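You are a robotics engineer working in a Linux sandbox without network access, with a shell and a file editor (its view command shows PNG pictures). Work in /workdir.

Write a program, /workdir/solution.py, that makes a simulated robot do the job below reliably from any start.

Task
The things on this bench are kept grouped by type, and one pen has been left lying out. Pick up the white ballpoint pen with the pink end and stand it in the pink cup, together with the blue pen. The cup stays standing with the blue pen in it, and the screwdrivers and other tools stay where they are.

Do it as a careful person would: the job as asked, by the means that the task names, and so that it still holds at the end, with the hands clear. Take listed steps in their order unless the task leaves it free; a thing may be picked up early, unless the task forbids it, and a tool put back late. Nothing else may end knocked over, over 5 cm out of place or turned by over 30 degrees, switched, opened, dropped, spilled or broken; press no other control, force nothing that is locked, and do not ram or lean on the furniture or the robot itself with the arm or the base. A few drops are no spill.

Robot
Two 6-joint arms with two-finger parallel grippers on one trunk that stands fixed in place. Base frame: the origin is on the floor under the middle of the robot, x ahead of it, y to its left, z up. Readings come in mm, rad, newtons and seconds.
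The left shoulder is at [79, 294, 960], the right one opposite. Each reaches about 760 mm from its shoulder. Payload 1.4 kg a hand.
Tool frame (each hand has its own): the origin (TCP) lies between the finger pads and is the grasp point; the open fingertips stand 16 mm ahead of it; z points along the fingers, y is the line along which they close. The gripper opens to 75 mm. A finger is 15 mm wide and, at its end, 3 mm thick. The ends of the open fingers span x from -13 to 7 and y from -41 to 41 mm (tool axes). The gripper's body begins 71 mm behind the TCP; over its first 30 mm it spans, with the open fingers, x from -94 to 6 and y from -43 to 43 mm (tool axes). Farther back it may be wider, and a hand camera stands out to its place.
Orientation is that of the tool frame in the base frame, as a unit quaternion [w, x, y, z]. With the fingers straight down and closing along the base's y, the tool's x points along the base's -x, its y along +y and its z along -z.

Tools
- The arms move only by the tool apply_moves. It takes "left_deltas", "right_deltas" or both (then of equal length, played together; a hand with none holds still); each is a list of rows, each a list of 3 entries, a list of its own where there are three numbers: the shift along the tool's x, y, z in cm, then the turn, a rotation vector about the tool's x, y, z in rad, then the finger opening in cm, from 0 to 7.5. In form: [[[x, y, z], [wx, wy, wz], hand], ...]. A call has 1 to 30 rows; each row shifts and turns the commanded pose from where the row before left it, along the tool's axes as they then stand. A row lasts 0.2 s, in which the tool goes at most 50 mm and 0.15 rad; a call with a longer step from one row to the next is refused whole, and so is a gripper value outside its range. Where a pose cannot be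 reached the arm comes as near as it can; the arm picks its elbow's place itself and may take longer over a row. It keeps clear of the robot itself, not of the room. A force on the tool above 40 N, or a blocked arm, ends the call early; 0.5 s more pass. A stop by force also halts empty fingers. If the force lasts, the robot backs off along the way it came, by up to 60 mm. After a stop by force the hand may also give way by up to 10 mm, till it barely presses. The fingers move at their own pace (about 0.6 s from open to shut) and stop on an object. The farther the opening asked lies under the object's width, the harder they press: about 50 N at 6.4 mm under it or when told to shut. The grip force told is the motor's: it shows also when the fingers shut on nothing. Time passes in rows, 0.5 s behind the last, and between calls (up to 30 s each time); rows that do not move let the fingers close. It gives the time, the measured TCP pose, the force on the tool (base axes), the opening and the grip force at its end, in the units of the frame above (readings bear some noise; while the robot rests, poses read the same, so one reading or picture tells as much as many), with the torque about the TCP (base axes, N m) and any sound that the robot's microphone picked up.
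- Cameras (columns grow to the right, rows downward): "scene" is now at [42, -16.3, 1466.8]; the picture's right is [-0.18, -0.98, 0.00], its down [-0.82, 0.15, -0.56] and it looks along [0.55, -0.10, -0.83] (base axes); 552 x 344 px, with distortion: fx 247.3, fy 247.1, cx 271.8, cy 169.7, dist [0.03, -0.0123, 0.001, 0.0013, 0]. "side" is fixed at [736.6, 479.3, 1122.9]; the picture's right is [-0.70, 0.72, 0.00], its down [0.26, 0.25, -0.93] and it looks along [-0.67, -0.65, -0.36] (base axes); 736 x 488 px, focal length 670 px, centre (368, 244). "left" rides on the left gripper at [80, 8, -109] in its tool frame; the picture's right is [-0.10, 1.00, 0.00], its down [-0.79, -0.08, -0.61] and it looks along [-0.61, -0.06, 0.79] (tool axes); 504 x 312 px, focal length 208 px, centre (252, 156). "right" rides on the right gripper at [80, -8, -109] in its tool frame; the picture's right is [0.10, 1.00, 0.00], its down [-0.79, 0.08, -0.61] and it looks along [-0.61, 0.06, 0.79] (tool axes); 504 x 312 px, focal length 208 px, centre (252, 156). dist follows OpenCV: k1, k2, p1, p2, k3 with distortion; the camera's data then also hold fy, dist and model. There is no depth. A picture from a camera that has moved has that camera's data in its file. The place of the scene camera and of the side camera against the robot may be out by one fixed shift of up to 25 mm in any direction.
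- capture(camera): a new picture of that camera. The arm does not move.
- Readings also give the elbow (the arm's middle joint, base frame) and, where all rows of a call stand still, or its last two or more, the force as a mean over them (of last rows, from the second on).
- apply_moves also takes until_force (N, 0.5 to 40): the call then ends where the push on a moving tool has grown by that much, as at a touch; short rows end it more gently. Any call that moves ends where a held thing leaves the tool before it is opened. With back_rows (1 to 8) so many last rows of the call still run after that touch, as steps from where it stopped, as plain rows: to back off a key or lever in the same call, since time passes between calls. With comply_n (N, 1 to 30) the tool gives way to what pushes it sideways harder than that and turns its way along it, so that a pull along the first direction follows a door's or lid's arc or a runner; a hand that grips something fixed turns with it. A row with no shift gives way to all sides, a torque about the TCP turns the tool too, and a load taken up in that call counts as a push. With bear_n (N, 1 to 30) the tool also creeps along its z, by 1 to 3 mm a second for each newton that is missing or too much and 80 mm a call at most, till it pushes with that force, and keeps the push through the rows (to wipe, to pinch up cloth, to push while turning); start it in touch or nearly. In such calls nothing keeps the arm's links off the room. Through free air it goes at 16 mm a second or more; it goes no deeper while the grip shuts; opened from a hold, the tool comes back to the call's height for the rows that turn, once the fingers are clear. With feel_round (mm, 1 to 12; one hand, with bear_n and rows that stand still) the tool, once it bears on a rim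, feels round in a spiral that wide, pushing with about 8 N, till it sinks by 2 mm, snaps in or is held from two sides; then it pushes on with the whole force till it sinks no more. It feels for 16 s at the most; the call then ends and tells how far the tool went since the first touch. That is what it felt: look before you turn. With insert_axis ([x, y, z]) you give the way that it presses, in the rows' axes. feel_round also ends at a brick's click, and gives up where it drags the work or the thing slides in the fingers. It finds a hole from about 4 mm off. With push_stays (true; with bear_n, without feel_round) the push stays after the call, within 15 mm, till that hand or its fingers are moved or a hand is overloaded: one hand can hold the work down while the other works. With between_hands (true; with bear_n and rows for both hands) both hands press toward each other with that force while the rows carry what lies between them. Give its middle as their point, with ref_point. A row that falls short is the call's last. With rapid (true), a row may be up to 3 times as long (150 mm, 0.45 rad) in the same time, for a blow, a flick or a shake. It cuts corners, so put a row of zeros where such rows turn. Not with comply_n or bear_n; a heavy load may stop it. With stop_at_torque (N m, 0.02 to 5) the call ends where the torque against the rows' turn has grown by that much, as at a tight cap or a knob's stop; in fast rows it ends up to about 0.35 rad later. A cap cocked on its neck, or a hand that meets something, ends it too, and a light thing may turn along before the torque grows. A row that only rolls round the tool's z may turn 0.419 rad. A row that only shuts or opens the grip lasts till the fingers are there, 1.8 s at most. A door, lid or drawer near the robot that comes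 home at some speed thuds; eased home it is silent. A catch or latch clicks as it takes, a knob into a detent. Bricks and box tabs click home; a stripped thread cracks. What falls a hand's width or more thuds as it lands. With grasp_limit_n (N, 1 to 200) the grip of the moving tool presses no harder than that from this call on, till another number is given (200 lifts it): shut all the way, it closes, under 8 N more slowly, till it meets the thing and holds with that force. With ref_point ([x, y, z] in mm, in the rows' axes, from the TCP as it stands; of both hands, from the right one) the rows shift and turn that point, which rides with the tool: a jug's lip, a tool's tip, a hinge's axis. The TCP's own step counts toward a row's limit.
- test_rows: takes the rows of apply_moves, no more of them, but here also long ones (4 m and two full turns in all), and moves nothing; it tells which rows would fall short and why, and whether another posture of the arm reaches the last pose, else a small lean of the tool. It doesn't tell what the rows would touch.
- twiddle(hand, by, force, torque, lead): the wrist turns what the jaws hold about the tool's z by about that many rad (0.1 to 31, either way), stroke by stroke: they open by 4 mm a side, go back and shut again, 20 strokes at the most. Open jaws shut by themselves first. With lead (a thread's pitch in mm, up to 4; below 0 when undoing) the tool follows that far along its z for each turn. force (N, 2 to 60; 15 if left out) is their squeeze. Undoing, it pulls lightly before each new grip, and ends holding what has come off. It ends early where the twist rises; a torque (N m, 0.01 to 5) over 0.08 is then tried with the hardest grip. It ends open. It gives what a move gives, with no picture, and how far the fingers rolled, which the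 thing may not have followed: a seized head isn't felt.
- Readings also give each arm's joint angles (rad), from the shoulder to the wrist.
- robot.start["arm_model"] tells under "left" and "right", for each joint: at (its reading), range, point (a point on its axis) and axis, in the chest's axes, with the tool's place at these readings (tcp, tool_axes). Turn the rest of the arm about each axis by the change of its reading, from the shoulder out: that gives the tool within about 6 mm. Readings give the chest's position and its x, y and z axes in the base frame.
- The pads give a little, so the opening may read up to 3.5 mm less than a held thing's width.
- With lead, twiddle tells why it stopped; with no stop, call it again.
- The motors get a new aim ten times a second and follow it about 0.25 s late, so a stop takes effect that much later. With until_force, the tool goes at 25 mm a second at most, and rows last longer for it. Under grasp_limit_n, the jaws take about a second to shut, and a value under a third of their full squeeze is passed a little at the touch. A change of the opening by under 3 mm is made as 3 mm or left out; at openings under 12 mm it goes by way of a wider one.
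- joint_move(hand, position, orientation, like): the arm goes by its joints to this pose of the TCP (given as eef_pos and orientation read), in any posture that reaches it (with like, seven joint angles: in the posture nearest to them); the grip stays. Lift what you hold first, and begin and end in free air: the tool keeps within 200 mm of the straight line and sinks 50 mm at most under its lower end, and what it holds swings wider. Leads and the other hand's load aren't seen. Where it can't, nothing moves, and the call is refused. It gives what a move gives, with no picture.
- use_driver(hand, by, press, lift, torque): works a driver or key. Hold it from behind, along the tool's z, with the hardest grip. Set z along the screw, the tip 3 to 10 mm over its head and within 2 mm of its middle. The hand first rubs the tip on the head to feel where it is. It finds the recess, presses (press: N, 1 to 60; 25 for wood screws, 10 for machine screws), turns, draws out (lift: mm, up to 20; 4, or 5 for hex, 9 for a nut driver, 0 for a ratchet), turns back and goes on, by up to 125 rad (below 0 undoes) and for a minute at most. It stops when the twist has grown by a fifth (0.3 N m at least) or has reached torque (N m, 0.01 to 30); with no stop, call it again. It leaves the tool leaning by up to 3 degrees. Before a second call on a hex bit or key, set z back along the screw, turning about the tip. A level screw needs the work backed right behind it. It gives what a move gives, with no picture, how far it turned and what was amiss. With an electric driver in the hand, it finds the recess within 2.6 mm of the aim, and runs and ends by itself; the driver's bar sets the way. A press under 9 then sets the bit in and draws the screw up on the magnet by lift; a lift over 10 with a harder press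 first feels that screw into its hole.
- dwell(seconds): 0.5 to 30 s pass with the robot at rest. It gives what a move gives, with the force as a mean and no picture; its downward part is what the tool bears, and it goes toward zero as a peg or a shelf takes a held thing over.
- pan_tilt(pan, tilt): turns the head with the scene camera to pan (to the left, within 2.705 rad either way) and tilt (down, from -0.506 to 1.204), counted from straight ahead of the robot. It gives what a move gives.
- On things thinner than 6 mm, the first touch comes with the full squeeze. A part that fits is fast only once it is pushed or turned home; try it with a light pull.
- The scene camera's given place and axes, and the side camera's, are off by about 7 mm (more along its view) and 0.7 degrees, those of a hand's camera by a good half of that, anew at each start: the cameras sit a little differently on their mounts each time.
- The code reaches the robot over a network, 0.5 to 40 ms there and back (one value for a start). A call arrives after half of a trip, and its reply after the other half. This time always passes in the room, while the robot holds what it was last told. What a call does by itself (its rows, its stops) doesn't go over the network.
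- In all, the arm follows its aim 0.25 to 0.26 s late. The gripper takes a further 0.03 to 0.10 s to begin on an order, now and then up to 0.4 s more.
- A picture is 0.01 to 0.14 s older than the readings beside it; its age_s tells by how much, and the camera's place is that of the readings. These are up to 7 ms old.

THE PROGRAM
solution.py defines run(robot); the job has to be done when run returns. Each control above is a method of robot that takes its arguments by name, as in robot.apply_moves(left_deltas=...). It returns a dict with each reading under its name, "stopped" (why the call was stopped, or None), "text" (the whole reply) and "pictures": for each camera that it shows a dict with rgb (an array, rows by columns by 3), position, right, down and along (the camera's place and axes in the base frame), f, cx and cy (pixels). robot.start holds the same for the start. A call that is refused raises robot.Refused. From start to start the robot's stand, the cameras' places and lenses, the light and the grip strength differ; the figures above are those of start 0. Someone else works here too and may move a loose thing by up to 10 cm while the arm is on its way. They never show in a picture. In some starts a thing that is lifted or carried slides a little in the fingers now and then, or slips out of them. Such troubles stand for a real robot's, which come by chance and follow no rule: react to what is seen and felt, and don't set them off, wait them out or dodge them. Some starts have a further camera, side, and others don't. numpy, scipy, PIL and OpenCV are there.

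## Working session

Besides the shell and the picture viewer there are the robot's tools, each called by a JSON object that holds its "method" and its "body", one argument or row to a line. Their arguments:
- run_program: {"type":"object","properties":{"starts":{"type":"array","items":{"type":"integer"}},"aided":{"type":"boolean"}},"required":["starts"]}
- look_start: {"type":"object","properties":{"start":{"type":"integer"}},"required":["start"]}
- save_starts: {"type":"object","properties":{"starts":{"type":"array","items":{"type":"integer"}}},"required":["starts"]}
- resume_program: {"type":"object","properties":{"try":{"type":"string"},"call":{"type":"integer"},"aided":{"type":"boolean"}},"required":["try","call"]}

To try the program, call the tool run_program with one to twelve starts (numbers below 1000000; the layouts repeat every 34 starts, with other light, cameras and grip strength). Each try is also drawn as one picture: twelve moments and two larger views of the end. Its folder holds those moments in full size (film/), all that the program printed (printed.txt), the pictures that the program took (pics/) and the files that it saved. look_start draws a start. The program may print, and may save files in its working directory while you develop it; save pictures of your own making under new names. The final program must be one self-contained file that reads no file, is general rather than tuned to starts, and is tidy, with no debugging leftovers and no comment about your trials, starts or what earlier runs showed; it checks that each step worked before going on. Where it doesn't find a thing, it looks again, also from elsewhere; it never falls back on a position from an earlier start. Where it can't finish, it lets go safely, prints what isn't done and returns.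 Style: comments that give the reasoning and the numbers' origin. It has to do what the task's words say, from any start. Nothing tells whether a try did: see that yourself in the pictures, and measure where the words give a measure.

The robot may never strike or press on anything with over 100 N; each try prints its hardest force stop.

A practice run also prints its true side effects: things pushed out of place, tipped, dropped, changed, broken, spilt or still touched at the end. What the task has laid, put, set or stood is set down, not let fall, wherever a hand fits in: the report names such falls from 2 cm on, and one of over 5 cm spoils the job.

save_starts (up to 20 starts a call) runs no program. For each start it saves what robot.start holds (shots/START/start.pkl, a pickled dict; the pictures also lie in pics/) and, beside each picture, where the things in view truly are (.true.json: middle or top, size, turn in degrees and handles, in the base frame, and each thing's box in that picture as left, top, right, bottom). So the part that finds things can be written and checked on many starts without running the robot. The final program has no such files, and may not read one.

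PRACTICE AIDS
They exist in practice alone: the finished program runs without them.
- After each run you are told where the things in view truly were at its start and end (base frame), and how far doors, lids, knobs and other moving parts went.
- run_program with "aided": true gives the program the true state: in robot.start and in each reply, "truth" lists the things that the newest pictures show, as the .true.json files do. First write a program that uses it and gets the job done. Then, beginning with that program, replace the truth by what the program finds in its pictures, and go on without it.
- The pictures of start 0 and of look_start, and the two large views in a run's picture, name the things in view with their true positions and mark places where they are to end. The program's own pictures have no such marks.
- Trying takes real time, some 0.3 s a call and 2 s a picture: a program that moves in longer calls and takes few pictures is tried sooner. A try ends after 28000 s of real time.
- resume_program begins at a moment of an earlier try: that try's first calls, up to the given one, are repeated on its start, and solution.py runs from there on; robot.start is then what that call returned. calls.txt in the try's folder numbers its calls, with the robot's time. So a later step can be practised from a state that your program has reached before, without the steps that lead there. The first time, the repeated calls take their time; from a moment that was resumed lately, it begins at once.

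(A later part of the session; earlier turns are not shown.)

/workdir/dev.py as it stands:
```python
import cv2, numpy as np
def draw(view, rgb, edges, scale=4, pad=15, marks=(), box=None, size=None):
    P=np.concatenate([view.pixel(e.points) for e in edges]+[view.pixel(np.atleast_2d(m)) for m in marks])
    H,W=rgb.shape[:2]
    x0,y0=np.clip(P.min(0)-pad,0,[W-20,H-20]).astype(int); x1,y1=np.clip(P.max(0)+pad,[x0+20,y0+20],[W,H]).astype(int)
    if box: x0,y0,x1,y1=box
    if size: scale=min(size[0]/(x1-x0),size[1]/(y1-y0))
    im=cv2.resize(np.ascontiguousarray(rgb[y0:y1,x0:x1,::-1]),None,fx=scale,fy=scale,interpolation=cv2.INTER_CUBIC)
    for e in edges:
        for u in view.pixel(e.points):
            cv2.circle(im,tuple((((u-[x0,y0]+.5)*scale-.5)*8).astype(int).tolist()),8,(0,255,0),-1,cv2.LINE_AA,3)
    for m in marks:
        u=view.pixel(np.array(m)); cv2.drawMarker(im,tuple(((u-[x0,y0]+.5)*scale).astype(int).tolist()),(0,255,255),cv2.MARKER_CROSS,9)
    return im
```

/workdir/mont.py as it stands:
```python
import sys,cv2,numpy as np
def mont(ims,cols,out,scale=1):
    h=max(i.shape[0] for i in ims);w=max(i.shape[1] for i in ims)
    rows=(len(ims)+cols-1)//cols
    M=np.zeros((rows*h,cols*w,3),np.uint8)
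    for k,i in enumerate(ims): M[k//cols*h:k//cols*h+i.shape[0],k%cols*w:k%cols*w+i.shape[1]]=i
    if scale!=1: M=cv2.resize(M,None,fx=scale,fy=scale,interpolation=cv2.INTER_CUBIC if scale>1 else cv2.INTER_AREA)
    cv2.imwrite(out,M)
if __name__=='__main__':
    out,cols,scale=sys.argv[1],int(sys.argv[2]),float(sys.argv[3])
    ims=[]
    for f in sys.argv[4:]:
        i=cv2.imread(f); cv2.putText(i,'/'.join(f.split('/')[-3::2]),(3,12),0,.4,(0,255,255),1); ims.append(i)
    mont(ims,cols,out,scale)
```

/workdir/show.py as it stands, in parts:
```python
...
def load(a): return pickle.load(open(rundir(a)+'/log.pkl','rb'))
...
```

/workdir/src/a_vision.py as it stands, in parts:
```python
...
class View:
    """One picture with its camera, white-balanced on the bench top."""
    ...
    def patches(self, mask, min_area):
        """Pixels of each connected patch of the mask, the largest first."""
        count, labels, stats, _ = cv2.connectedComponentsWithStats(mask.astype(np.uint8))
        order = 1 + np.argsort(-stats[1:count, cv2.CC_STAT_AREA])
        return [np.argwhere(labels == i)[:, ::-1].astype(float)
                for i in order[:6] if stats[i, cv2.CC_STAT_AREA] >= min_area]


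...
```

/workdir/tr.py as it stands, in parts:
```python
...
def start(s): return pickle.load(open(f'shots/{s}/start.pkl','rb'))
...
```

```bash
cd /workdir && ls && cat src/a_vision.py
```

```text
dev.py
mk.sh
mont.py
pics
pnp.py
runs
shots
show.py
solution.py
src
start0
t1.py
t2.py
t3.py
t4.py
t5.py
t6.py
t7.py
t8.py
tr.py
v
"""Stand the white ballpoint pen in the pink cup."""
from collections import namedtuple

import cv2
import numpy as np
from scipy.spatial.transform import Rotation

# All lengths are mm.
BENCH_Z = 760.0
PEN_LENGTH = 140.0
PEN_RADIUS = 4.6
PINK_RADIUS = 4.9
PINK_LENGTH = 33.8
BARREL_END = 127.0
LYING_Z = BENCH_Z + 8
CUP_HEIGHT = 60.0
RIM_RADIUS = 25.8
MOUTH_RADIUS = 22.6
FOOT_RADIUS = 19.9
GRIP_X = -3.0
UP = np.array([0.0, 0.0, 1.0])

Pen = namedtuple("Pen", "end axis")     # middle of the pink end; unit vector from there to the tip
Edge = namedtuple("Edge", "points inside tone")


def unit(v):
    return v / (np.linalg.norm(v, axis=-1, keepdims=True) + 1e-12)


def turn(axis, degrees):
    return Rotation.from_rotvec(unit(np.asarray(axis, float)) * np.radians(degrees)).as_matrix()


def heading(degrees):
    return turn(UP, degrees)[:, 0]


def line(a, b, count):
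    return np.linspace(a, b, count)


# ---------------------------------------------------------------- pictures

class View:
    """One picture with its camera, white-balanced on the bench top."""

    # The step in each tone that counts as a clear edge, with the bench's white as 1.
    CLEAR_STEP = {"magenta": 0.07, "rose": 0.04, "white": 0.10, "dark": 0.10, "teal": 0.07}

    def __init__(self, picture):
        u, _, vt = np.linalg.svd(np.column_stack([picture[k] for k in ("right", "down", "along")]))
        self.axes = u @ vt
        self.origin = np.array(picture["position"], float)
        self.focal = picture["f"]
        self.centre = np.array([picture["cx"], picture["cy"]]) - 0.5    # pixel middles are whole
        rgb = cv2.GaussianBlur(picture["rgb"].astype(np.float32), (0, 0), 0.6)
        self.height, self.width = rgb.shape[:2]
        # The white bench fills the brightest fifth of any picture taken here.
        darkest = rgb.min(axis=2)
        low, high = np.percentile(darkest, [82, 96])
        white = np.median(rgb[(darkest >= low) & (darkest <= high)], axis=0)
        r, g, b = cv2.split(rgb / white)
        # Tones are linear in the colours, so blur does not shift their edges.
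        self.tones = {"magenta": (r + b) / 2 - g, "rose": r - g, "white": r,
                      "dark": -(r + g + b) / 3, "teal": g - r}
        # Colour ratios do not change with shade; 0.04 keeps grain in black parts out of them.
        self.redness = np.log((r + 0.04) / (g + 0.04))
        self.blueness = np.log((b + 0.04) / (g + 0.04))
        # The pen's end has about as much blue as red; red wire on a blue ground is darker in green.
        self.pink = ((self.redness > 0.3) & (self.blueness > 0.22) & (np.abs(self.redness - self.blueness) < 0.45)
                     & (self.tones["magenta"] > 0.06) & (g > 0.07)).astype(np.float32)

    def pixel(self, points):
        p = (points - self.origin) @ self.axes
        return self.centre + self.focal * p[..., :2] / np.maximum(p[..., 2:], 1.0)

    def ray(self, pixel):
        return unit(self.axes @ np.append((pixel - self.centre) / self.focal, 1.0))

    def on_level(self, pixel, z):
        ray = self.ray(pixel)
        return self.origin + ray * (z - self.origin[2]) / min(ray[2], -0.05)

    def shows(self, pixels):
        return np.all((pixels > 2) & (pixels < [self.width - 3, self.height - 3]), axis=-1)

    @staticmethod
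    def sample(image, pixels):
        grid = pixels.astype(np.float32).reshape(len(pixels), -1, 2)
        values = cv2.remap(image, grid, None, cv2.INTER_LINEAR, borderMode=cv2.BORDER_REPLICATE)
        return values.reshape(pixels.shape[:-1])

    def trace(self, edge):
        """Pixels of a model's edge and their outward normals."""
        pixels = self.pixel(edge.points)
        normals = unit(np.gradient(pixels, axis=0)[:, ::-1] * [1, -1])
        outward = np.sum(normals * (pixels - self.pixel(edge.inside)))
        return pixels, normals * np.sign(outward)

    def find_edge(self, pixels, normals, tone, reach):
        """How far out along each normal the tone drops, and how clearly (0 to 1)."""
        offsets = np.arange(-reach - 1, reach + 1.01, 0.25)
        profile = self.sample(self.tones[tone], pixels[:, None] + offsets[:, None] * normals[:, None])
        drop = profile[:, :-8] - profile[:, 8:]      # over 2 px
        if tone == "white":                         # the barrel may be darker than the bench
            drop = np.maximum(drop, -0.7 * drop)
        offsets = offsets[4:-4]
        best = np.argmax(drop * np.exp(-0.5 * (offsets / (1.5 * reach)) ** 2), axis=1)
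        peak = drop[np.arange(len(drop)), best]
        near = np.abs(offsets - offsets[best, None]) <= 1.5
        top = np.maximum(drop - 0.7 * peak[:, None], 0) * near + 1e-9 * near
        clarity = np.clip(peak / self.CLEAR_STEP[tone] - 0.25, 0, 1)
        return top @ offsets / top.sum(axis=1), clarity * self.shows(pixels)

    def agreement(self, edges, reach=1.5):
        """For each tone, the share of the model's edges that the picture confirms."""
        found = {}
        for edge in edges:
            shift, clarity = self.find_edge(*self.trace(edge), edge.tone, reach + 1)
            found.setdefault(edge.tone, []).append(clarity * (np.abs(shift) < reach))
        return {tone: np.concatenate(parts).mean() for tone, parts in found.items()}

    def fit(self, outline, spread, reaches=(6, 4, 3, 2, 2)):
        """Parameters x that lay outline(x) on the picture's edges; x is expected within 0 +- spread."""
        tones = sorted({edge.tone for edge in outline(np.zeros(len(spread)))})
        # Blur and shading move all edges of one tone alike, by a third of a pixel or so.
        # One more parameter a tone takes that up, or it would pass for a change of distance.
        spread = np.append(spread, [0.8 if tone in ("magenta", "white") else 0.3 for tone in tones])
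        count = len(spread) - len(tones)
        x = np.zeros(len(spread))
        for reach in reaches:
            edges = outline(x[:count])
            traces = [self.trace(edge) for edge in edges]
            finds = [self.find_edge(*t, edge.tone, reach) for t, edge in zip(traces, edges)]
            pixels, normals = (np.concatenate(part) for part in zip(*traces))
            shift, clarity = (np.concatenate(part) for part in zip(*finds))
            slopes = np.zeros((len(pixels), len(x)))
            for i in range(count):
                nudged = x[:count] + 0.01 * spread[i] * np.eye(count)[i]
                moved = self.pixel(np.concatenate([edge.points for edge in outline(nudged)]))
                slopes[:, i] = np.sum((moved - pixels) * normals, axis=1) / (0.01 * spread[i])
            which = np.concatenate([[tones.index(edge.tone)] * len(edge.points) for edge in edges])
            slopes[np.arange(len(pixels)), count + which] = 1
            target = shift + slopes[:, :count] @ x[:count]
            for scale in (reach / 2, reach / 3, reach / 4):     # shed outliers by degrees
                weight = clarity / (1 + ((slopes @ x - target) / scale) ** 2) / 0.7 ** 2
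                normal = slopes.T @ (weight[:, None] * slopes) + np.diag(spread ** -2.0)
                x = np.linalg.solve(normal, slopes.T @ (weight * target))
        return x[:count]

    def patches(self, mask, min_area):
        """Pixels of each connected patch of the mask, the largest first."""
        count, labels, stats, _ = cv2.connectedComponentsWithStats(mask.astype(np.uint8))
        order = 1 + np.argsort(-stats[1:count, cv2.CC_STAT_AREA])
        return [np.argwhere(labels == i)[:, ::-1].astype(float)
                for i in order[:6] if stats[i, cv2.CC_STAT_AREA] >= min_area]


# ---------------------------------------------------------------- the pen

def pen_outline(pen, eye, to_tip=True):
    toward = eye - pen.end
    front = unit(toward - pen.axis * (toward @ pen.axis))
    side = np.cross(pen.axis, front)

    def at(length):
        return pen.end + pen.axis * length

    def arc(length, radius, facing):
        angle = np.linspace(-0.9, 0.9, 7)[:, None]
        return at(length) + radius * (facing * np.cos(angle) * front + np.sin(angle) * side)

    # Where the flat end faces the camera, its far half makes the outline.
    end_facing = -1 if toward @ pen.axis < 0 else 1
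    edges = [Edge(arc(0, PINK_RADIUS, end_facing), at(PINK_LENGTH), "magenta"),
             Edge(arc(PINK_LENGTH, PINK_RADIUS, 1), at(0), "magenta")]
    if to_tip:
        edges.append(Edge(arc(BARREL_END, PEN_RADIUS, 1), at(PINK_LENGTH), "white"))
    for sign in (-1, 1):
        edges.append(Edge(line(at(3), at(PINK_LENGTH - 3), 10) + sign * PINK_RADIUS * side,
                          at(PINK_LENGTH / 2), "magenta"))
        edges.append(Edge(line(at(PINK_LENGTH + 4), at(BARREL_END - 4), 20) + sign * PEN_RADIUS * side,
                          at(PEN_LENGTH / 2), "white"))
    return edges


def fit_pen(view, guess, frame, shift_spread, turn_spread, pivot=PEN_LENGTH / 2, to_tip=True):
    """Refine a guess. The spreads (mm, degrees) hold along the frame's axes, pivot mm from the pink end."""
    anchor = guess.end + guess.axis * pivot

    def posed(x):
        axis = Rotation.from_rotvec(frame @ x[3:], degrees=True).apply(guess.axis)
        return Pen(anchor + frame @ x[:3] - axis * pivot, axis)

    return posed(view.fit(lambda x: pen_outline(posed(x), view.origin, to_tip),
                          np.append(shift_spread, turn_spread)))


def pen_score(view, pen, reach=1.5):
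    """0 to 1: the outline is there, and what it holds is pink at one end and white along the rest."""
    found = view.agreement(pen_outline(pen, view.origin), reach)
    cap = view.pixel(pen.end + np.linspace(3, PINK_LENGTH - 6, 8)[:, None] * pen.axis)
    barrel = view.pixel(pen.end + np.linspace(PINK_LENGTH + 5, BARREL_END - 5, 20)[:, None] * pen.axis)
    pink = view.sample(view.pink, cap)
    white = (view.sample(view.tones["white"], barrel) > 0.2) & (np.abs(view.sample(view.redness, barrel)) < 0.25)
    return found["magenta"] * (0.3 + 0.7 * found["white"]) * min(1, pink.mean() / 0.8) * min(1, white.mean() / 0.7)


def find_pen(view, place, axes, refine):
    """The best pen whose pink part is at place(pixel) of a pink patch, and its score."""
    best, best_score = None, 0.0
    for patch in view.patches(view.pink > 0, 8):
        middle = place(patch.mean(axis=0))
        guesses = [Pen(middle - axis * PINK_LENGTH / 2, axis) for axis in axes]
        guesses.sort(key=lambda pen: -pen_score(view, pen, reach=3))
        for guess in guesses[:3]:
            pen = refine(guess)
            score = pen_score(view, pen)
            if score > best_score:
                best, best_score = pen, score
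    return best, best_score


def find_lying_pen(view):
    pen, score = find_pen(view, lambda pixel: view.on_level(pixel, LYING_Z),
                          [heading(a) for a in range(0, 360, 4)],
                          lambda guess: fit_pen(view, guess, np.eye(3), [15, 15, 10], [3, 3, 8]))
    return pen if score > 0.45 else None


def find_offered_pen(view, expected, frame):
    """The pen in the other hand; frame is the looking hand's.

    Seen nearly end-on, its distance cannot be told, so that is kept as expected.
    """
    distance = np.linalg.norm(expected.end + expected.axis * PINK_LENGTH / 2 - view.origin)

    def refine(guess):
        sight = unit(guess.end + guess.axis * PINK_LENGTH / 2 - view.origin)
        across = unit(np.cross(sight, frame[:, 0]))
        return fit_pen(view, guess, np.column_stack([np.cross(across, sight), across, sight]),
                       [6, 6, 0.1], [5, 0.3, 5], PINK_LENGTH / 2, to_tip=False)

    axes = [turn(frame[:, 0], a) @ expected.axis for a in range(-39, 40, 3)]
    pen, score = find_pen(view, lambda pixel: view.origin + view.ray(pixel) * distance, axes, refine)
    return pen if score > 0.25 else None


def find_held_pen(view, position, frame):
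    """The pen that the looking hand holds lengthwise: it lies in the plane between the pads."""
    def place(pixel):
        ray = view.ray(pixel)
        point = view.origin + ray * ((position - view.origin) @ frame[:, 0] + GRIP_X) / (ray @ frame[:, 0])
        return point - frame[:, 1] * ((point - position) @ frame[:, 1])

    axes = [turn(frame[:, 1], a) @ frame[:, 2] for a in range(-24, 25, 2)]
    pen, score = find_pen(view, place, axes,
                          lambda guess: fit_pen(view, guess, frame, [4, 1.5, 8], [2, 6, 2], PINK_LENGTH / 2))
    return pen if score > 0.25 else None


# ---------------------------------------------------------------- the cup

def cup_outline(rim, eye, frame=np.eye(3)):
    """Edges of the cup whose rim has its middle at rim."""
    toward = (eye - rim) @ frame
    bearing = np.arctan2(toward[1], toward[0])
    # The tapered wall faces the camera within +-half of its bearing.
    taper = (RIM_RADIUS - FOOT_RADIUS) / CUP_HEIGHT
    half = np.arccos(np.clip((RIM_RADIUS + taper * toward[2]) / np.hypot(*toward[:2]), -1, 0.99))

    def circle(radius, depth, first, last, count):
        angle = bearing + np.linspace(first, last, count)
        return rim + np.column_stack([radius * np.cos(angle), radius * np.sin(angle),
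                                      np.full(count, -depth)]) @ frame.T

    middle = rim - frame[:, 2] * CUP_HEIGHT / 2
    top = circle(RIM_RADIUS, 0, half, 2 * np.pi - half, 30)
    foot = circle(FOOT_RADIUS, CUP_HEIGHT - 2, -half, half, 12)
    # The inside is grey, so the near lip makes an edge as well.
    lip = circle(MOUTH_RADIUS, 0, -half, half, 12)
    return [Edge(top, rim, "rose"), Edge(foot, middle, "rose"), Edge(lip, foot[6], "rose"),
            Edge(line(top[0], foot[-1], 12)[1:-1], middle, "rose"),
            Edge(line(top[-1], foot[0], 12)[1:-1], middle, "rose")]


def fit_cup(view, guess):
    def outline(x):
        return cup_outline(guess + x[:3], view.origin, Rotation.from_rotvec([*x[3:], 0], degrees=True).as_matrix())

    x = view.fit(outline, np.array([15, 15, 10, 3, 3.0]))
    return guess + x[:3], view.agreement(outline(x))["rose"]


def find_cup(view):
    """The middle of the cup's rim, or None."""
    mask = ((view.redness > 0.17) & (view.redness < 0.8) & (view.blueness > -0.08) & (view.blueness < 0.3)
            & (view.tones["rose"] > 0.04))
    best, best_score = None, 0.5
    for patch in view.patches(mask, 40):
        middle = view.on_level((patch.min(axis=0) + patch.max(axis=0)) / 2, BENCH_Z + CUP_HEIGHT * 0.6)
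        guesses = [middle + [dx, dy, CUP_HEIGHT * 0.4] for dx in range(-18, 19, 6) for dy in range(-18, 19, 6)]
        rim, score = fit_cup(view, max(guesses, key=lambda rim: view.agreement(cup_outline(rim, view.origin), 3)["rose"]))
        if score > best_score:
            best, best_score = rim, score
    return best


def find_blue_pen(view, rim):
    """The level direction in which the blue pen leans out of the cup, or None."""
    teal = ((view.redness < -0.5) & (view.blueness > 0.03) & (view.blueness < 0.45)).astype(np.float32)
    best, best_score = None, 0.3
    for bearing in range(0, 360, 6):
        lean = heading(bearing)
        # It rests on the rim and leans by up to 27 degrees; its cap reaches 50 mm beyond the rim.
        for tilt in (15, 21, 27):
            axis = UP * np.cos(np.radians(tilt)) + lean * np.sin(np.radians(tilt))
            cap = rim + lean * (MOUTH_RADIUS - 6) + np.linspace(0, 46, 12)[:, None] * axis
            side = unit(np.cross(axis, cap[6] - view.origin))
            on, left, right = (view.sample(teal, view.pixel(cap + side * s)).mean() for s in (0, -9, 9))
            score = on - (left + right) / 2
            if score > best_score:
                best, best_score = lean, score
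    return best


# ---------------------------------------------------------------- the fingers

def finger_outline(position, frame, opening):
    """Both fingers as their own camera sees them; the profiles (tool axes) are measured from its pictures."""
    back = np.arange(-15, 46, 10)       # distance behind the TCP
    thickness = [2.2, 4.3, 6.0, 8.1, 12.5, 16.6, 20.8]
    far_edge = [-3.0, -13.0, -21.2, -27.3, -33.6]
    outer, inner = np.linspace(-14, 44, 24), np.linspace(-15, 24, 20)
    edges = []
    for sign in (-1, 1):
        curves = [np.column_stack([np.full(24, 5), opening / 2 + np.interp(outer, back, thickness), -outer]),
                  np.column_stack([np.interp(inner, back[:5], far_edge), np.full(20, opening / 2), -inner]),
                  line([4, opening / 2 + 0.6, 15.1], [4, opening / 2 + 1.8, 15.1], 3)]
        inside = position + frame @ [0, sign * (opening / 2 + 3), -20]
        edges += [Edge(position + (curve * [1, sign, 1]) @ frame.T, inside, "dark") for curve in curves]
    return edges


def find_mount_error(view, position, frame, opening):
    """How far the camera sits from its stated place (tool axes), told by where it sees the fingers."""
    def outline(x):
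        return finger_outline(position - frame @ x, frame, opening)

    x = view.fit(outline, np.array([4, 3, 5.0]), reaches=(10, 9, 7, 4, 3, 2))
    return x if view.agreement(outline(x))["dark"] > 0.5 else None
```

```bash
cd /workdir && cat src/b_job.py && cat src/z_dev.py && cat show.py && cat mk.sh
```

```text
# ---------------------------------------------------------------- the hands

class Setback(Exception):
    """A step did not work; the job is taken up again from a fresh look."""


def pointing_down(yaw):
    """Tool frame with the fingers down and the camera looking toward the bearing yaw."""
    return turn(UP, yaw) @ np.diag([-1.0, 1.0, -1.0])


class Hand:
    def __init__(self, robot, side):
        self.robot, self.side = robot, side
        self.sign = 1 if side == "left" else -1
        self.read(robot.start)
        self.aim_opening = self.opening
        self.mount_error = None
        self.holding = False

    def read(self, reply):
        w, x, y, z = reply[f"{self.side}_orientation"]
        self.frame = Rotation.from_quat([x, y, z, w]).as_matrix()
        self.position = np.array(reply[f"{self.side}_eef_pos"], float)
        self.opening = reply[f"{self.side}_opening"]

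    def rows(self, position, frame, step):
        shift = position - self.position
        spin = Rotation.from_matrix(self.frame.T @ frame).as_rotvec()
        count = int(np.clip(np.ceil(max(np.linalg.norm(shift) / step, np.linalg.norm(spin) / 0.12)), 1, 30))
        return [[((self.frame @ Rotation.from_rotvec(spin * i / count).as_matrix()).T @ shift / count / 10).tolist(),
                 (spin / count).tolist(), self.aim_opening / 10] for i in range(count)]

    def play(self, rows, **options):
        reply = self.robot.apply_moves(**{f"{self.side}_deltas": rows}, **options)
        self.read(reply)
        return reply["stopped"]

    def reaches(self, position, frame):
        reply = self.robot.test_rows(**{f"{self.side}_deltas": self.rows(position, frame, 25)})
        return "fall short" not in reply["text"]

    def move(self, position, frame=None, step=20, within=6.0):
        frame = self.frame if frame is None else frame
        for _ in range(4):
            stopped = self.play(self.rows(position, frame, step))
            if self.holding and not self.grips_pen():
                self.holding = False
                raise Setback("the pen slipped out of the fingers")
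            if stopped:
                raise Setback(f"the {self.side} arm was stopped: {stopped}")
            if np.linalg.norm(position - self.position) < within:
                return
        if np.linalg.norm(position - self.position) > 12:
            raise Setback(f"the {self.side} arm did not get to its aim")

    def set_opening(self, opening, **options):
        self.aim_opening = opening
        self.play([[[0, 0, 0], [0, 0, 0], opening / 10]] * 2, **options)

    def grips_pen(self):
        return 5 < self.opening < 15

    def grip(self):
        self.set_opening(0, grasp_limit_n=25)
        self.holding = self.grips_pen()
        if not self.holding:
            raise Setback(f"the {self.side} fingers shut to {self.opening} mm, not on the pen")

    def release(self, opening=36):
        self.holding = False
        self.set_opening(opening)

    def look(self, picture=None):
        view = View(picture or self.robot.capture(camera=self.side)["pictures"][self.side])
        if self.mount_error is None and not self.holding:
            self.mount_error = find_mount_error(view, self.position, self.frame, self.opening)
        if self.mount_error is not None:
            view.origin += self.frame @ self.mount_error
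        return view

    def park(self):
        self.move(np.array([self.position[0], self.position[1], max(self.position[2], 900)]), within=15)
        self.move(np.array([290, self.sign * 260, 1000.0]), pointing_down(0), step=30, within=15)


# ---------------------------------------------------------------- the job

PICK_AT = 75.0
TAKE_DEPTH = 12.0


def bearing_of(v):
    return np.degrees(np.arctan2(v[1], v[0]))


class Job:
    def __init__(self, robot):
        self.robot = robot
        self.left, self.right = Hand(robot, "left"), Hand(robot, "right")
        self.views = [hand.look(robot.start["pictures"][hand.side]) for hand in (self.right, self.left)]
        self.views.append(View(robot.start["pictures"]["scene"]))

    def search(self, find):
        for view in self.views:
            found = find(view)
            if found is not None:
                return found
        raise Setback("not found")

    def pick(self, hand, pen):
        hand.aim_opening = 34
        for height, back in ((110, 45), (60, 35), (35, 30)):
            level = unit(pen.axis * [1, 1, 0])
            hand.move(pen.end + pen.axis * PICK_AT - level * back + UP * height, pointing_down(bearing_of(level)))
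            pen = find_lying_pen(hand.look())
            if pen is None:
                raise Setback("the pen is not where it was")
        frame = pointing_down(bearing_of(pen.axis))
        spot = pen.end + pen.axis * PICK_AT + frame[:, 0] * 1
        hand.move(spot + UP * 22, frame, within=3)
        for _ in range(8):
            hand.play(hand.rows(hand.position - UP * 3, hand.frame, 3))
        hand.grip()
        hand.move(hand.position + UP * 40, step=10)
        return spot

    def hand_over(self, giver, taker, spot):
        place = np.array([np.clip(spot[0], 295, 350), np.clip(spot[1], -70, 70), 890])
        frame = turn(UP, giver.sign * 70) @ turn([0, 1, 0], 35) @ pointing_down(0)
        giver.move(place, frame)
        pen = Pen(giver.position + giver.frame @ [PICK_AT, 0, 11], -giver.frame[:, 0])
        x = giver.frame[:, 1] * -np.sign(giver.frame[0, 1])
        taker.aim_opening = 40
        giver.look()
        for gap in (80, 30, 0):
            frame = np.column_stack([unit(x - pen.axis * (x @ pen.axis)), np.zeros(3), pen.axis])
            frame[:, 1] = np.cross(frame[:, 2], frame[:, 0])
            taker.move(pen.end + frame @ [-GRIP_X, 0, TAKE_DEPTH - gap], frame, within=6 if gap > 20 else 2.5)
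            pen = find_offered_pen(taker.look(), pen, taker.frame)
            if pen is None:
                raise Setback("the offered pen was not seen")
        giver.look()
        taker.grip()
        giver.look()
        giver.release()
        giver.move(giver.position - giver.frame[:, 2] * 50)
        giver.park()

    def insert(self, hand, rim):
        held = find_held_pen(hand.look(), hand.position, hand.frame)
        if held is None:
            raise Setback("the held pen was not seen")
        tip = hand.frame.T @ (held.end + held.axis * PEN_LENGTH - hand.position)
        axis = hand.frame.T @ held.axis
        frame = pointing_down(0) @ Rotation.align_vectors([[0, 0, 1]], [axis])[0].as_matrix()
        hand.move(rim + [-45, -20, 60] - frame @ tip, frame)
        view = hand.look()
        rim = find_cup(view)
        lean = find_blue_pen(view, rim)
        side = np.cross(UP, lean)
        side *= -np.sign(side[0])
        for height in (30, 10, -15, -40):
            hand.move(rim + side * 11 + UP * height - frame @ tip, frame, step=8, within=2.5)
            view = hand.look()
            held = find_held_pen(view, hand.position, hand.frame)
            if held is not None and height > 0:
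                tip = hand.frame.T @ (held.end + held.axis * PEN_LENGTH - hand.position)
            seen = find_cup(view)
            rim = rim if seen is None else seen
        for _ in range(7):
            hand.play(hand.rows(hand.position - UP * 3, hand.frame, 3))
        hand.look()
        hand.release()
        hand.look()
        hand.move(hand.position + UP * 60, step=10)
        hand.look()

    def attempt(self):
        pen = self.search(find_lying_pen)
        rim = self.search(find_cup)
        giver, taker = self.right, self.left
        taker.park()
        spot = self.pick(giver, pen)
        self.hand_over(giver, taker, spot)
        self.insert(taker, rim)


def run(robot):
    try:
        Job(robot).attempt()
    except Setback as setback:
        print(f"Setback: {setback}")


# ======== development hooks (not part of the final program)
import sys, pickle, traceback
_LOG=[]; _CUR={}
def _fmt(a): return np.round(np.array(a,float),1).tolist()
class _Spy:
    def __init__(s,robot): s._r=robot; s.start=robot.start; s.Refused=robot.Refused; s.n=0
    def __getattr__(s,name):
        f=getattr(s._r,name)
        def g(**k):
            r=f(**k); s.n+=1
            tr={t['name']:t for t in r.get('truth',[])}
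            ts=' '.join(f"{a}={tr[n]['centre']}/{tr[n]['yaw']}/{tr[n]['tilt']}" for a,n in(('PEN','ballpoint pen'),('CUP','pen cup'),('GEL','gel pen')) if n in tr)
            if name=='apply_moves':
                h='left' if 'left_deltas' in k else 'right'
                extra=[l for l in r['text'].split('\n') if not l.startswith(('left_','right_','chest','head','time','left joints','right joints','truth'))]
                print(f"  #{s.n} t{r['time']} {h[0]} n{len(k[h+'_deltas'])} {r[h+'_eef_pos']} F{r[h+'_ft_force']} op{r[h+'_opening']}",r['stopped'] or '',*extra)
                _CUR['r']={a:b for a,b in r.items() if a not in('pictures',)}
            elif name=='capture':
                print(f"  #{s.n} CAP{len(_LOG)} {k['camera']} {ts}")
                _LOG.append(dict(cam=k['camera'],pic=r['pictures'][k['camera']],r=_CUR.get('r'),truth=tr,finds=[],n=s.n))
            elif name=='test_rows': print(f"  #{s.n} test",r['text'][:110])
            return r
        return g
def _wrap(name):
    f=globals()[name]
    def g(view,*a,**k):
        o=f(view,*a,**k); d='None'
        if isinstance(o,Pen):
            d=f"end {_fmt(o.end)} axis {np.round(o.axis,3).tolist()} score {pen_score(view,o):.2f}"
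            if name=='find_held_pen': d+=f" inhand {_fmt(a[1].T@(o.end-a[0]))} tip {_fmt(a[1].T@(o.end+140*o.axis-a[0]))} tipw {_fmt(o.end+140*o.axis)}"
        elif o is not None: d=str(np.round(o,2).tolist()) if isinstance(o,np.ndarray) else str(o)
        print('   >',name,d)
        if _LOG: _LOG[-1]['finds'].append((name,tuple(o) if isinstance(o,tuple) else o,view.origin.copy(),[tuple(x) if isinstance(x,tuple) else x for x in a]))
        return o
    globals()[name]=g
for _n in [n for n in list(globals()) if n.startswith('find_') and n!='find_pen']: _wrap(_n)
_run=run
class _Tee:
    def __init__(s): s.f=open('trace.txt','w')
    def write(s,t):
        s.f.write(t)
        if t.strip() and not t.startswith('  ') and s.new: sys.__stdout__.write(t[:200]+'\n')
        s.new=t.endswith('\n')
    new=True
    def flush(s): s.f.flush()
def run(robot):
    sys.stdout=_Tee()
    try: _run(_Spy(robot))
    except Exception: traceback.print_exc(file=sys.stdout)
    finally:
        sys.stdout.flush(); sys.stdout=sys.__stdout__; pickle.dump(_LOG,open('log.pkl','wb'))
import sys,pickle,glob; sys.path.insert(0,'src')
from a_vision import *
from mont import mont
from dev import draw
def rundir(a): return sorted(glob.glob(f'runs/{int(a):03d}_*'))[0]
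def load(a): return pickle.load(open(rundir(a)+'/log.pkl','rb'))
def pose(r,h):
    q=r[h+'_orientation']; return np.array(r[h+'_eef_pos'],float), Rotation.from_quat([*q[1:],q[0]]).as_matrix()
def overlay(c,size=(500,400),full=False,tag=''):
    v=View(c['pic']); E=[];M=[]
    for name,o,origin,a in c['finds']:
        if o is None or 'mount' in name: continue
        v.origin=origin
        if name=='find_cup': E+=cup_outline(o,v.origin); rim=o; M.append(o)
        elif name=='find_blue_pen': M.append(np.array(a[0])+(o if np.linalg.norm(o)<2 else 0)*30)
        elif isinstance(o,tuple) and len(o)==2: pen=Pen(*o); E+=pen_outline(pen,v.origin); M.append(pen.end+140*pen.axis)
    rgb=c['pic']['rgb']; H,W=rgb.shape[:2]
    if not E: E=[Edge(v.origin[None]+v.axes[:,2]*100,None,None)]; full=True
    im=draw(v,rgb,E,size=size,pad=25,marks=M,box=(0,0,W,H) if full else None)
    cv2.putText(im,tag+c['cam'],(3,14),0,.5,(0,255,255),1); return im
if __name__=='__main__':
    ims=[]; full='-f' in sys.argv; args=[a for a in sys.argv[1:] if a!='-f']
    for a in args:
        r,_,idx=a.partition(':'); L=load(r)
        for i in ([int(i) for i in idx.split(',')] if idx else range(len(L))):
            if i<len(L): ims.append(overlay(L[i],(504,312) if full else (330,330),full,f'{r}:{i%len(L)} '))
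    mont(ims,min(len(ims),3 if full else 5),'v/a.png')
cat src/a_vision.py src/b_job.py src/z_dev.py > solution.py; python3 -c "import solution"
```

```bash
cd /workdir && sed -i 's#^def rundir(a).*#def rundir(a):\n    a=str(a); n,_,s=a.partition("s"); return sorted(glob.glob(f"runs/{int(n):03d}_start{s}" if s else f"runs/{int(n):03d}_*"))[0]#' show.py && cat runs/007_start2/trace.txt | tail -22; cat dev.py; python3 show.py -f 7s2:3,4,5 7s9:3,4,5
```

```text
  #9 t9.6 r n2 [304.2, -51.0, 787.2] F[-4.1, -3.1, 1.6] op33.6 
  #10 t10.4 r n1 [309.2, -45.4, 789.4] F[0.1, -1.1, 0.8] op33.6 
  #11 t11.1 r n1 [310.6, -44.7, 788.2] F[-0.8, 0.4, 2.1] op33.6 
  #12 t11.8 r n1 [310.8, -44.6, 785.2] F[0.0, 1.2, 1.7] op33.6 
  #13 t12.6 r n1 [310.8, -44.3, 782.6] F[0.9, -0.5, 1.8] op33.6 
  #14 t13.3 r n1 [311.0, -44.1, 780.6] F[-1.3, -2.2, 3.1] op33.4 
  #15 t14.1 r n1 [311.2, -43.9, 780.4] F[0.7, 0.0, 4.0] op33.4 
  #16 t14.8 r n1 [311.1, -43.8, 780.2] F[-1.1, -1.6, 5.0] op33.4 
  #17 t15.5 r n1 [311.1, -43.6, 779.9] F[-0.9, 0.8, 6.8] op33.4 
  #18 t16.3 r n1 [311.2, -43.8, 779.7] F[0.0, -0.6, 8.3] op33.4 
  #19 t18.4 r n2 [312.1, -36.9, 779.4] F[-3.0, -1.2, 7.8] op9.0 
  #20 t19.7 r n4 [305.5, -45.9, 797.1] F[0.7, -0.6, -1.9] op9.0 
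  #21 t20.9 r n3 [313.2, -38.3, 819.3] F[2.5, 2.3, -1.7] op9.0 
  #22 t23.8 r n12 [307.6, -45.3, 891.6] F[0.7, 0.5, -0.6] op9.0 
  #23 CAP3 right PEN=[305.0, -33.0, 886.0]/-31.0/57 CUP=[360.0, 100.0, 790.0]/-90.0/0 GEL=[354.0, 113.0, 815.0]/-96.0/27
  #24 t26.4 l n10 [260.7, 71.0, 965.2] F[2.5, 1.5, 2.9] op40.0 
  #25 CAP4 left PEN=[305.0, -33.0, 886.0]/-31.0/57 CUP=[360.0, 100.0, 790.0]/-90.0/0 GEL=[354.0, 113.0, 815.0]/-96.0/27
   > find_offered_pen end [290.5, 20.6, 931.3] axis [0.295, -0.791, -0.536] score 0.49
  #26 t27.7 l n3 [279.6, 33.6, 943.7] F[1.7, 0.8, 1.8] op40.0 
  #27 CAP5 left PEN=[305.0, -33.0, 886.0]/-31.0/57 CUP=[360.0, 100.0, 790.0]/-90.0/0 GEL=[354.0, 113.0, 815.0]/-96.0/27
   > find_offered_pen None
Setback: the offered pen was not seen
import cv2, numpy as np
def draw(view, rgb, edges, scale=4, pad=15, marks=(), box=None, size=None):
    P=np.concatenate([view.pixel(e.points) for e in edges]+[view.pixel(np.atleast_2d(m)) for m in marks])
    H,W=rgb.shape[:2]
    x0,y0=np.clip(P.min(0)-pad,0,[W-20,H-20]).astype(int); x1,y1=np.clip(P.max(0)+pad,[x0+20,y0+20],[W,H]).astype(int)
    if box: x0,y0,x1,y1=box
    if size: scale=min(size[0]/(x1-x0),size[1]/(y1-y0))
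    im=cv2.resize(np.ascontiguousarray(rgb[y0:y1,x0:x1,::-1]),None,fx=scale,fy=scale,interpolation=cv2.INTER_CUBIC)
    for e in edges:
        for u in view.pixel(e.points):
            cv2.circle(im,tuple((((u-[x0,y0]+.5)*scale-.5)*8).astype(int).tolist()),8,(0,255,0),-1,cv2.LINE_AA,3)
    for m in marks:
        u=view.pixel(np.array(m)); cv2.drawMarker(im,tuple(((u-[x0,y0]+.5)*scale).astype(int).tolist()),(0,255,255),cv2.MARKER_CROSS,9)
    return im
```

View /workdir/v/a.png

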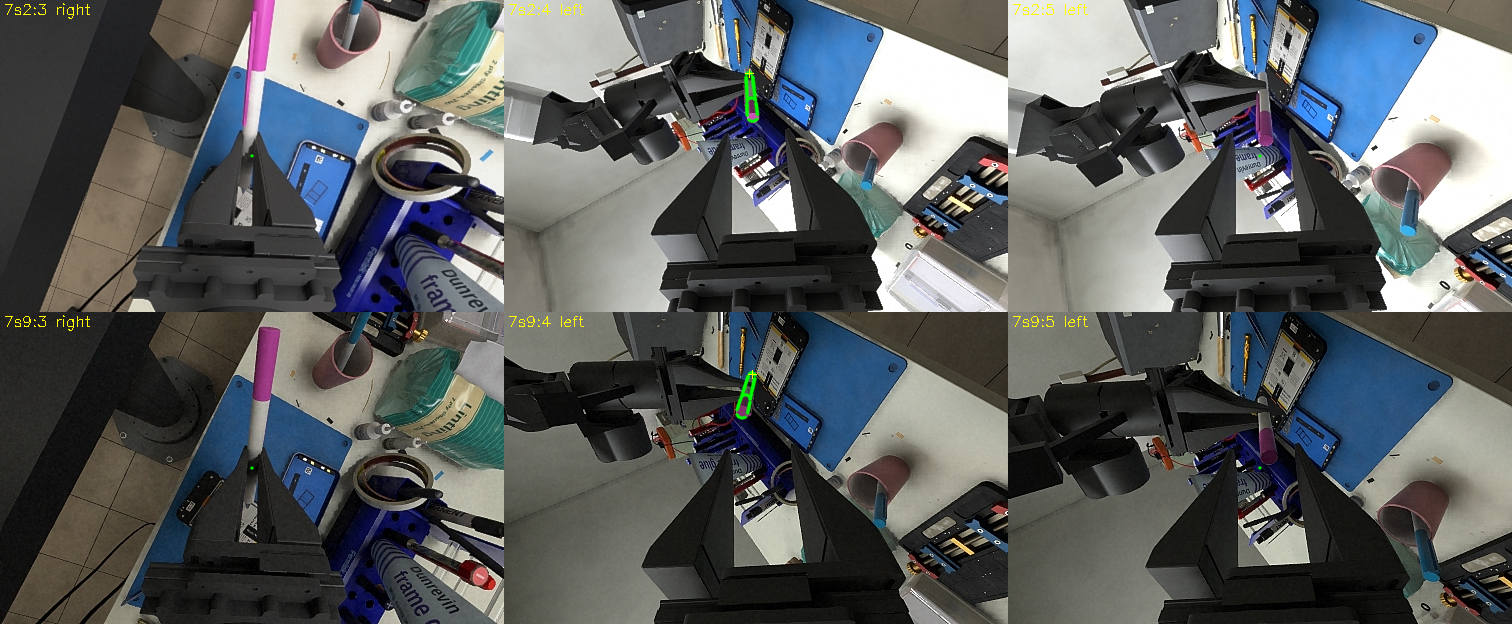

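```bash
cd /workdir && for f in t1 t2 t3 t4 t5 t7 t8; do echo "== $f"; head -c 330 $f.py; echo; done; ls runs; python3 - <<'E'
from show import *
for r in ('7s2','7s9'):
    L=load(r); c=L[5]; v=View(c['pic'])
    name,o,origin,a=c['finds'][-1]
    v.origin=origin
    print(r,[ (len(p),p.mean(0).round()) for p in v.patches(v.pink>0,8)])
    im=c['pic']['rgb']
    print(im[100:160:5,262 if r=='7s9' else 257])
E
```

```text
== t1
from pnp import *
from tr import *
for s in range(0,14):
    d=start(s)
    for k in ['right','left','scene','side']:
        th=json.load(open(f'shots/{s}/pics/000_{k}.true.json'))['things']
        try:
            if s==0 and k=='right': fit(d['pictures'][k],th,True)
            print(s,k,report(d['pictures'][k],th,k if k in(
== t2
from pnp import *
from tr import *
import cv2
L=pickle.load(open('runs/004_start2/log.pkl','rb'))
def ray(p,u,v): 
    return np.array(p['position']),camR(p)@np.array([(u-p['cx'])/p['f'],(v-p['cy'])/p['f'],1])
side=L[-2]['pictures']['side'];sc=L[-1]['pictures']['scene']
print(side['position'],side['along'])
for x in (160,170,180
== t3
from pnp import *
from tr import *
import cv2
from mont import mont
ims=[]
for s in range(40):
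    d=start(s)
    k='left' if s%2 else 'right'
    ims.append(cv2.resize(d['pictures'][k]['rgb'][:200,(20 if s%2 else 230):(290 if s%2 else 500),::-1],None,fx=.8,fy=.8,interpolation=cv2.INTER_AREA))
mont(ims,8,'v/a.png')
ims=[]
for s 
== t4
from pnp import *
from tr import *
import cv2
from mont import mont
ims=[]
for s,k in ((3,'right'),(11,'right'),(0,'left'),(11,'left')):
    d=start(s);p=d['pictures'][k]
    q=d[k+'_orientation'];R=Rot.from_quat([*q[1:],q[0]]).as_matrix();t=np.array(d[k+'_eef_pos'])
    print(((p['position']-t)@R).round(1),(R.T@camR(p)).T.round
== t5
import sys; sys.path.insert(0,'src')
from a_vision import *
from tr import *
from mont import mont
ims=[]
for s in (0,9,11,12,14,16,20,27):
  for k in('right','left'):
    p=start(s)['pictures'][k]; v=View(p)
    im=(p['rgb'][:,:,::-1]*.5).astype(np.uint8)
    pink=(v.redness>.35)&(v.blueness>.3)&(v.tones['magenta']>.08)
    cup
== t7
import sys,time; sys.path.insert(0,'src')
import a_vision as V
from a_vision import *
from tr import *
import copy
names=['PINK_LENGTH','BARREL_END','PEN_RADIUS','PINK_RADIUS','RIM_RADIUS','MOUTH_RADIUS','FOOT_RADIUS']
def setd(d):
    for n,x in zip(names,d): setattr(V,n,x)
def model(s,eye,d):
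    pc=PC[s]; pen=Pen(pc-[70,0,0]+
== t8
import sys,time; sys.path.insert(0,'src')
from a_vision import *
from tr import *
from mont import mont
from dev import draw
# outer edge: (z, y beyond inner face) at x=5 ; inner edge: (z,x)
ZO=np.array([15,5,-5,-15,-25,-35,-45.]);ZI=np.array([15,5,-5,-15,-25.])
d=np.r_[[3,5,7,10,14,19,25],[-7,-11,-16,-24,-33],16.]
def model(p,R
003_start2
004_start2
005_start2
006_start2
007_start2
007_start9
7s2 [(595, array([255., 125.])), (33, array([240., 110.])), (16, array([227., 120.]))]
[[115 115 111]
 [115 114 110]
 [108  84  98]
 [104  48  89]
 [103  46  87]
 [104  44  87]
 [107  47  91]
 [131  56 112]
 [132  50 113]
 [152  87 142]
 [ 63  73 100]
 [ 65  71  96]]
7s9 [(539, array([259., 134.])), (31, array([224., 124.]))]
[[20 21 21]
 [44 45 44]
 [80 79 81]
 [69 65 71]
 [57 31 52]
 [63 31 55]
 [65 31 55]
 [68 30 55]
 [50 14 38]
 [50 14 37]
 [45 12 36]
 [20 19 57]]
```

```bash
cd /workdir && cat > kin.py <<'E'
import numpy as np, pickle
from scipy.spatial.transform import Rotation as Rot
from scipy.optimize import least_squares
d=pickle.load(open('shots/0/start.pkl','rb'))
M=d['arm_model']
def fk(side,q,pts=False):
    m=M[side]; R=np.eye(3); t=np.zeros(3); P=[]
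    for j,a in zip(J(side),q):
        Rj=Rot.from_rotvec(np.array(j['axis'])*(a-j['at'])).as_matrix(); p=np.array(j['point'])
        P.append(R@p+t+[0,0,960])
        t=R@(p-Rj@p)+t; R=R@Rj
    o=R@np.array(m['tcp'])+t+[0,0,960],R@np.array(m['tool_axes']).T
    return (*o,P) if pts else o
def J(side): return [j for j in M[side]['joints'] if j['range'][1]-j['range'][0]>0.01]
def ik(side,p,R,n=6):
    js=J(side); lo,hi=np.array([j['range'] for j in js]).T; best=None; rng=np.random.default_rng(0)
    for i in range(n):
        q0=np.array([j['at'] for j in js]) if i==0 else rng.uniform(lo,hi)
        def f(q):
            a,b=fk(side,q); return np.r_[a-p,200*Rot.from_matrix(b.T@R).as_rotvec()]
        r=least_squares(f,np.clip(q0,lo+1e-3,hi-1e-3),bounds=(lo,hi))
        if best is None or r.cost<best.cost: best=r
        if r.cost<1: break
    return best.x,np.sqrt(2*best.cost)
if __name__=='__main__':
    import json; print(json.dumps(M['left'])[:1500])
E
python3 kin.py
```

```text
{"at": [0.29863, 0.25813, 0.0, 1.62909, 1.24913, 1.56556, 0.29828], "range": [[-2.58309, 3.01942], [-1.53589, 2.05949], [0.0, 0.0], [0.03491, 3.05433], [-1.53589, 1.53589], [0.03491, 3.10669], [-2.05949, 2.05949]], "point": [[60.0, 300.0, -40.9], [79.1, 294.1, 0.0], [79.1, 294.1, 0.0], [143.5, 274.3, 255.3], [383.9, 200.3, 236.0], [422.0, 188.6, 162.2], [384.4, 200.0, 126.7]], "axis": [[0.0, 0.0, -1.0], [0.2941, 0.9558, 0.0], [0.0, 0.0, 0.0], [0.2941, 0.9558, 0.0], [0.2941, 0.9558, 0.0], [0.9558, -0.2941, 0.0051], [-0.0034, 0.0065, 1.0]], "slides": [false, false, false, false, false, false, false], "tcp": [340.8, 199.1, -4.4], "tool_axes": [[-1.0, 0.0003, -0.0034], [0.0003, 1.0, -0.0065], [0.0034, -0.0065, -1.0]]}
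```

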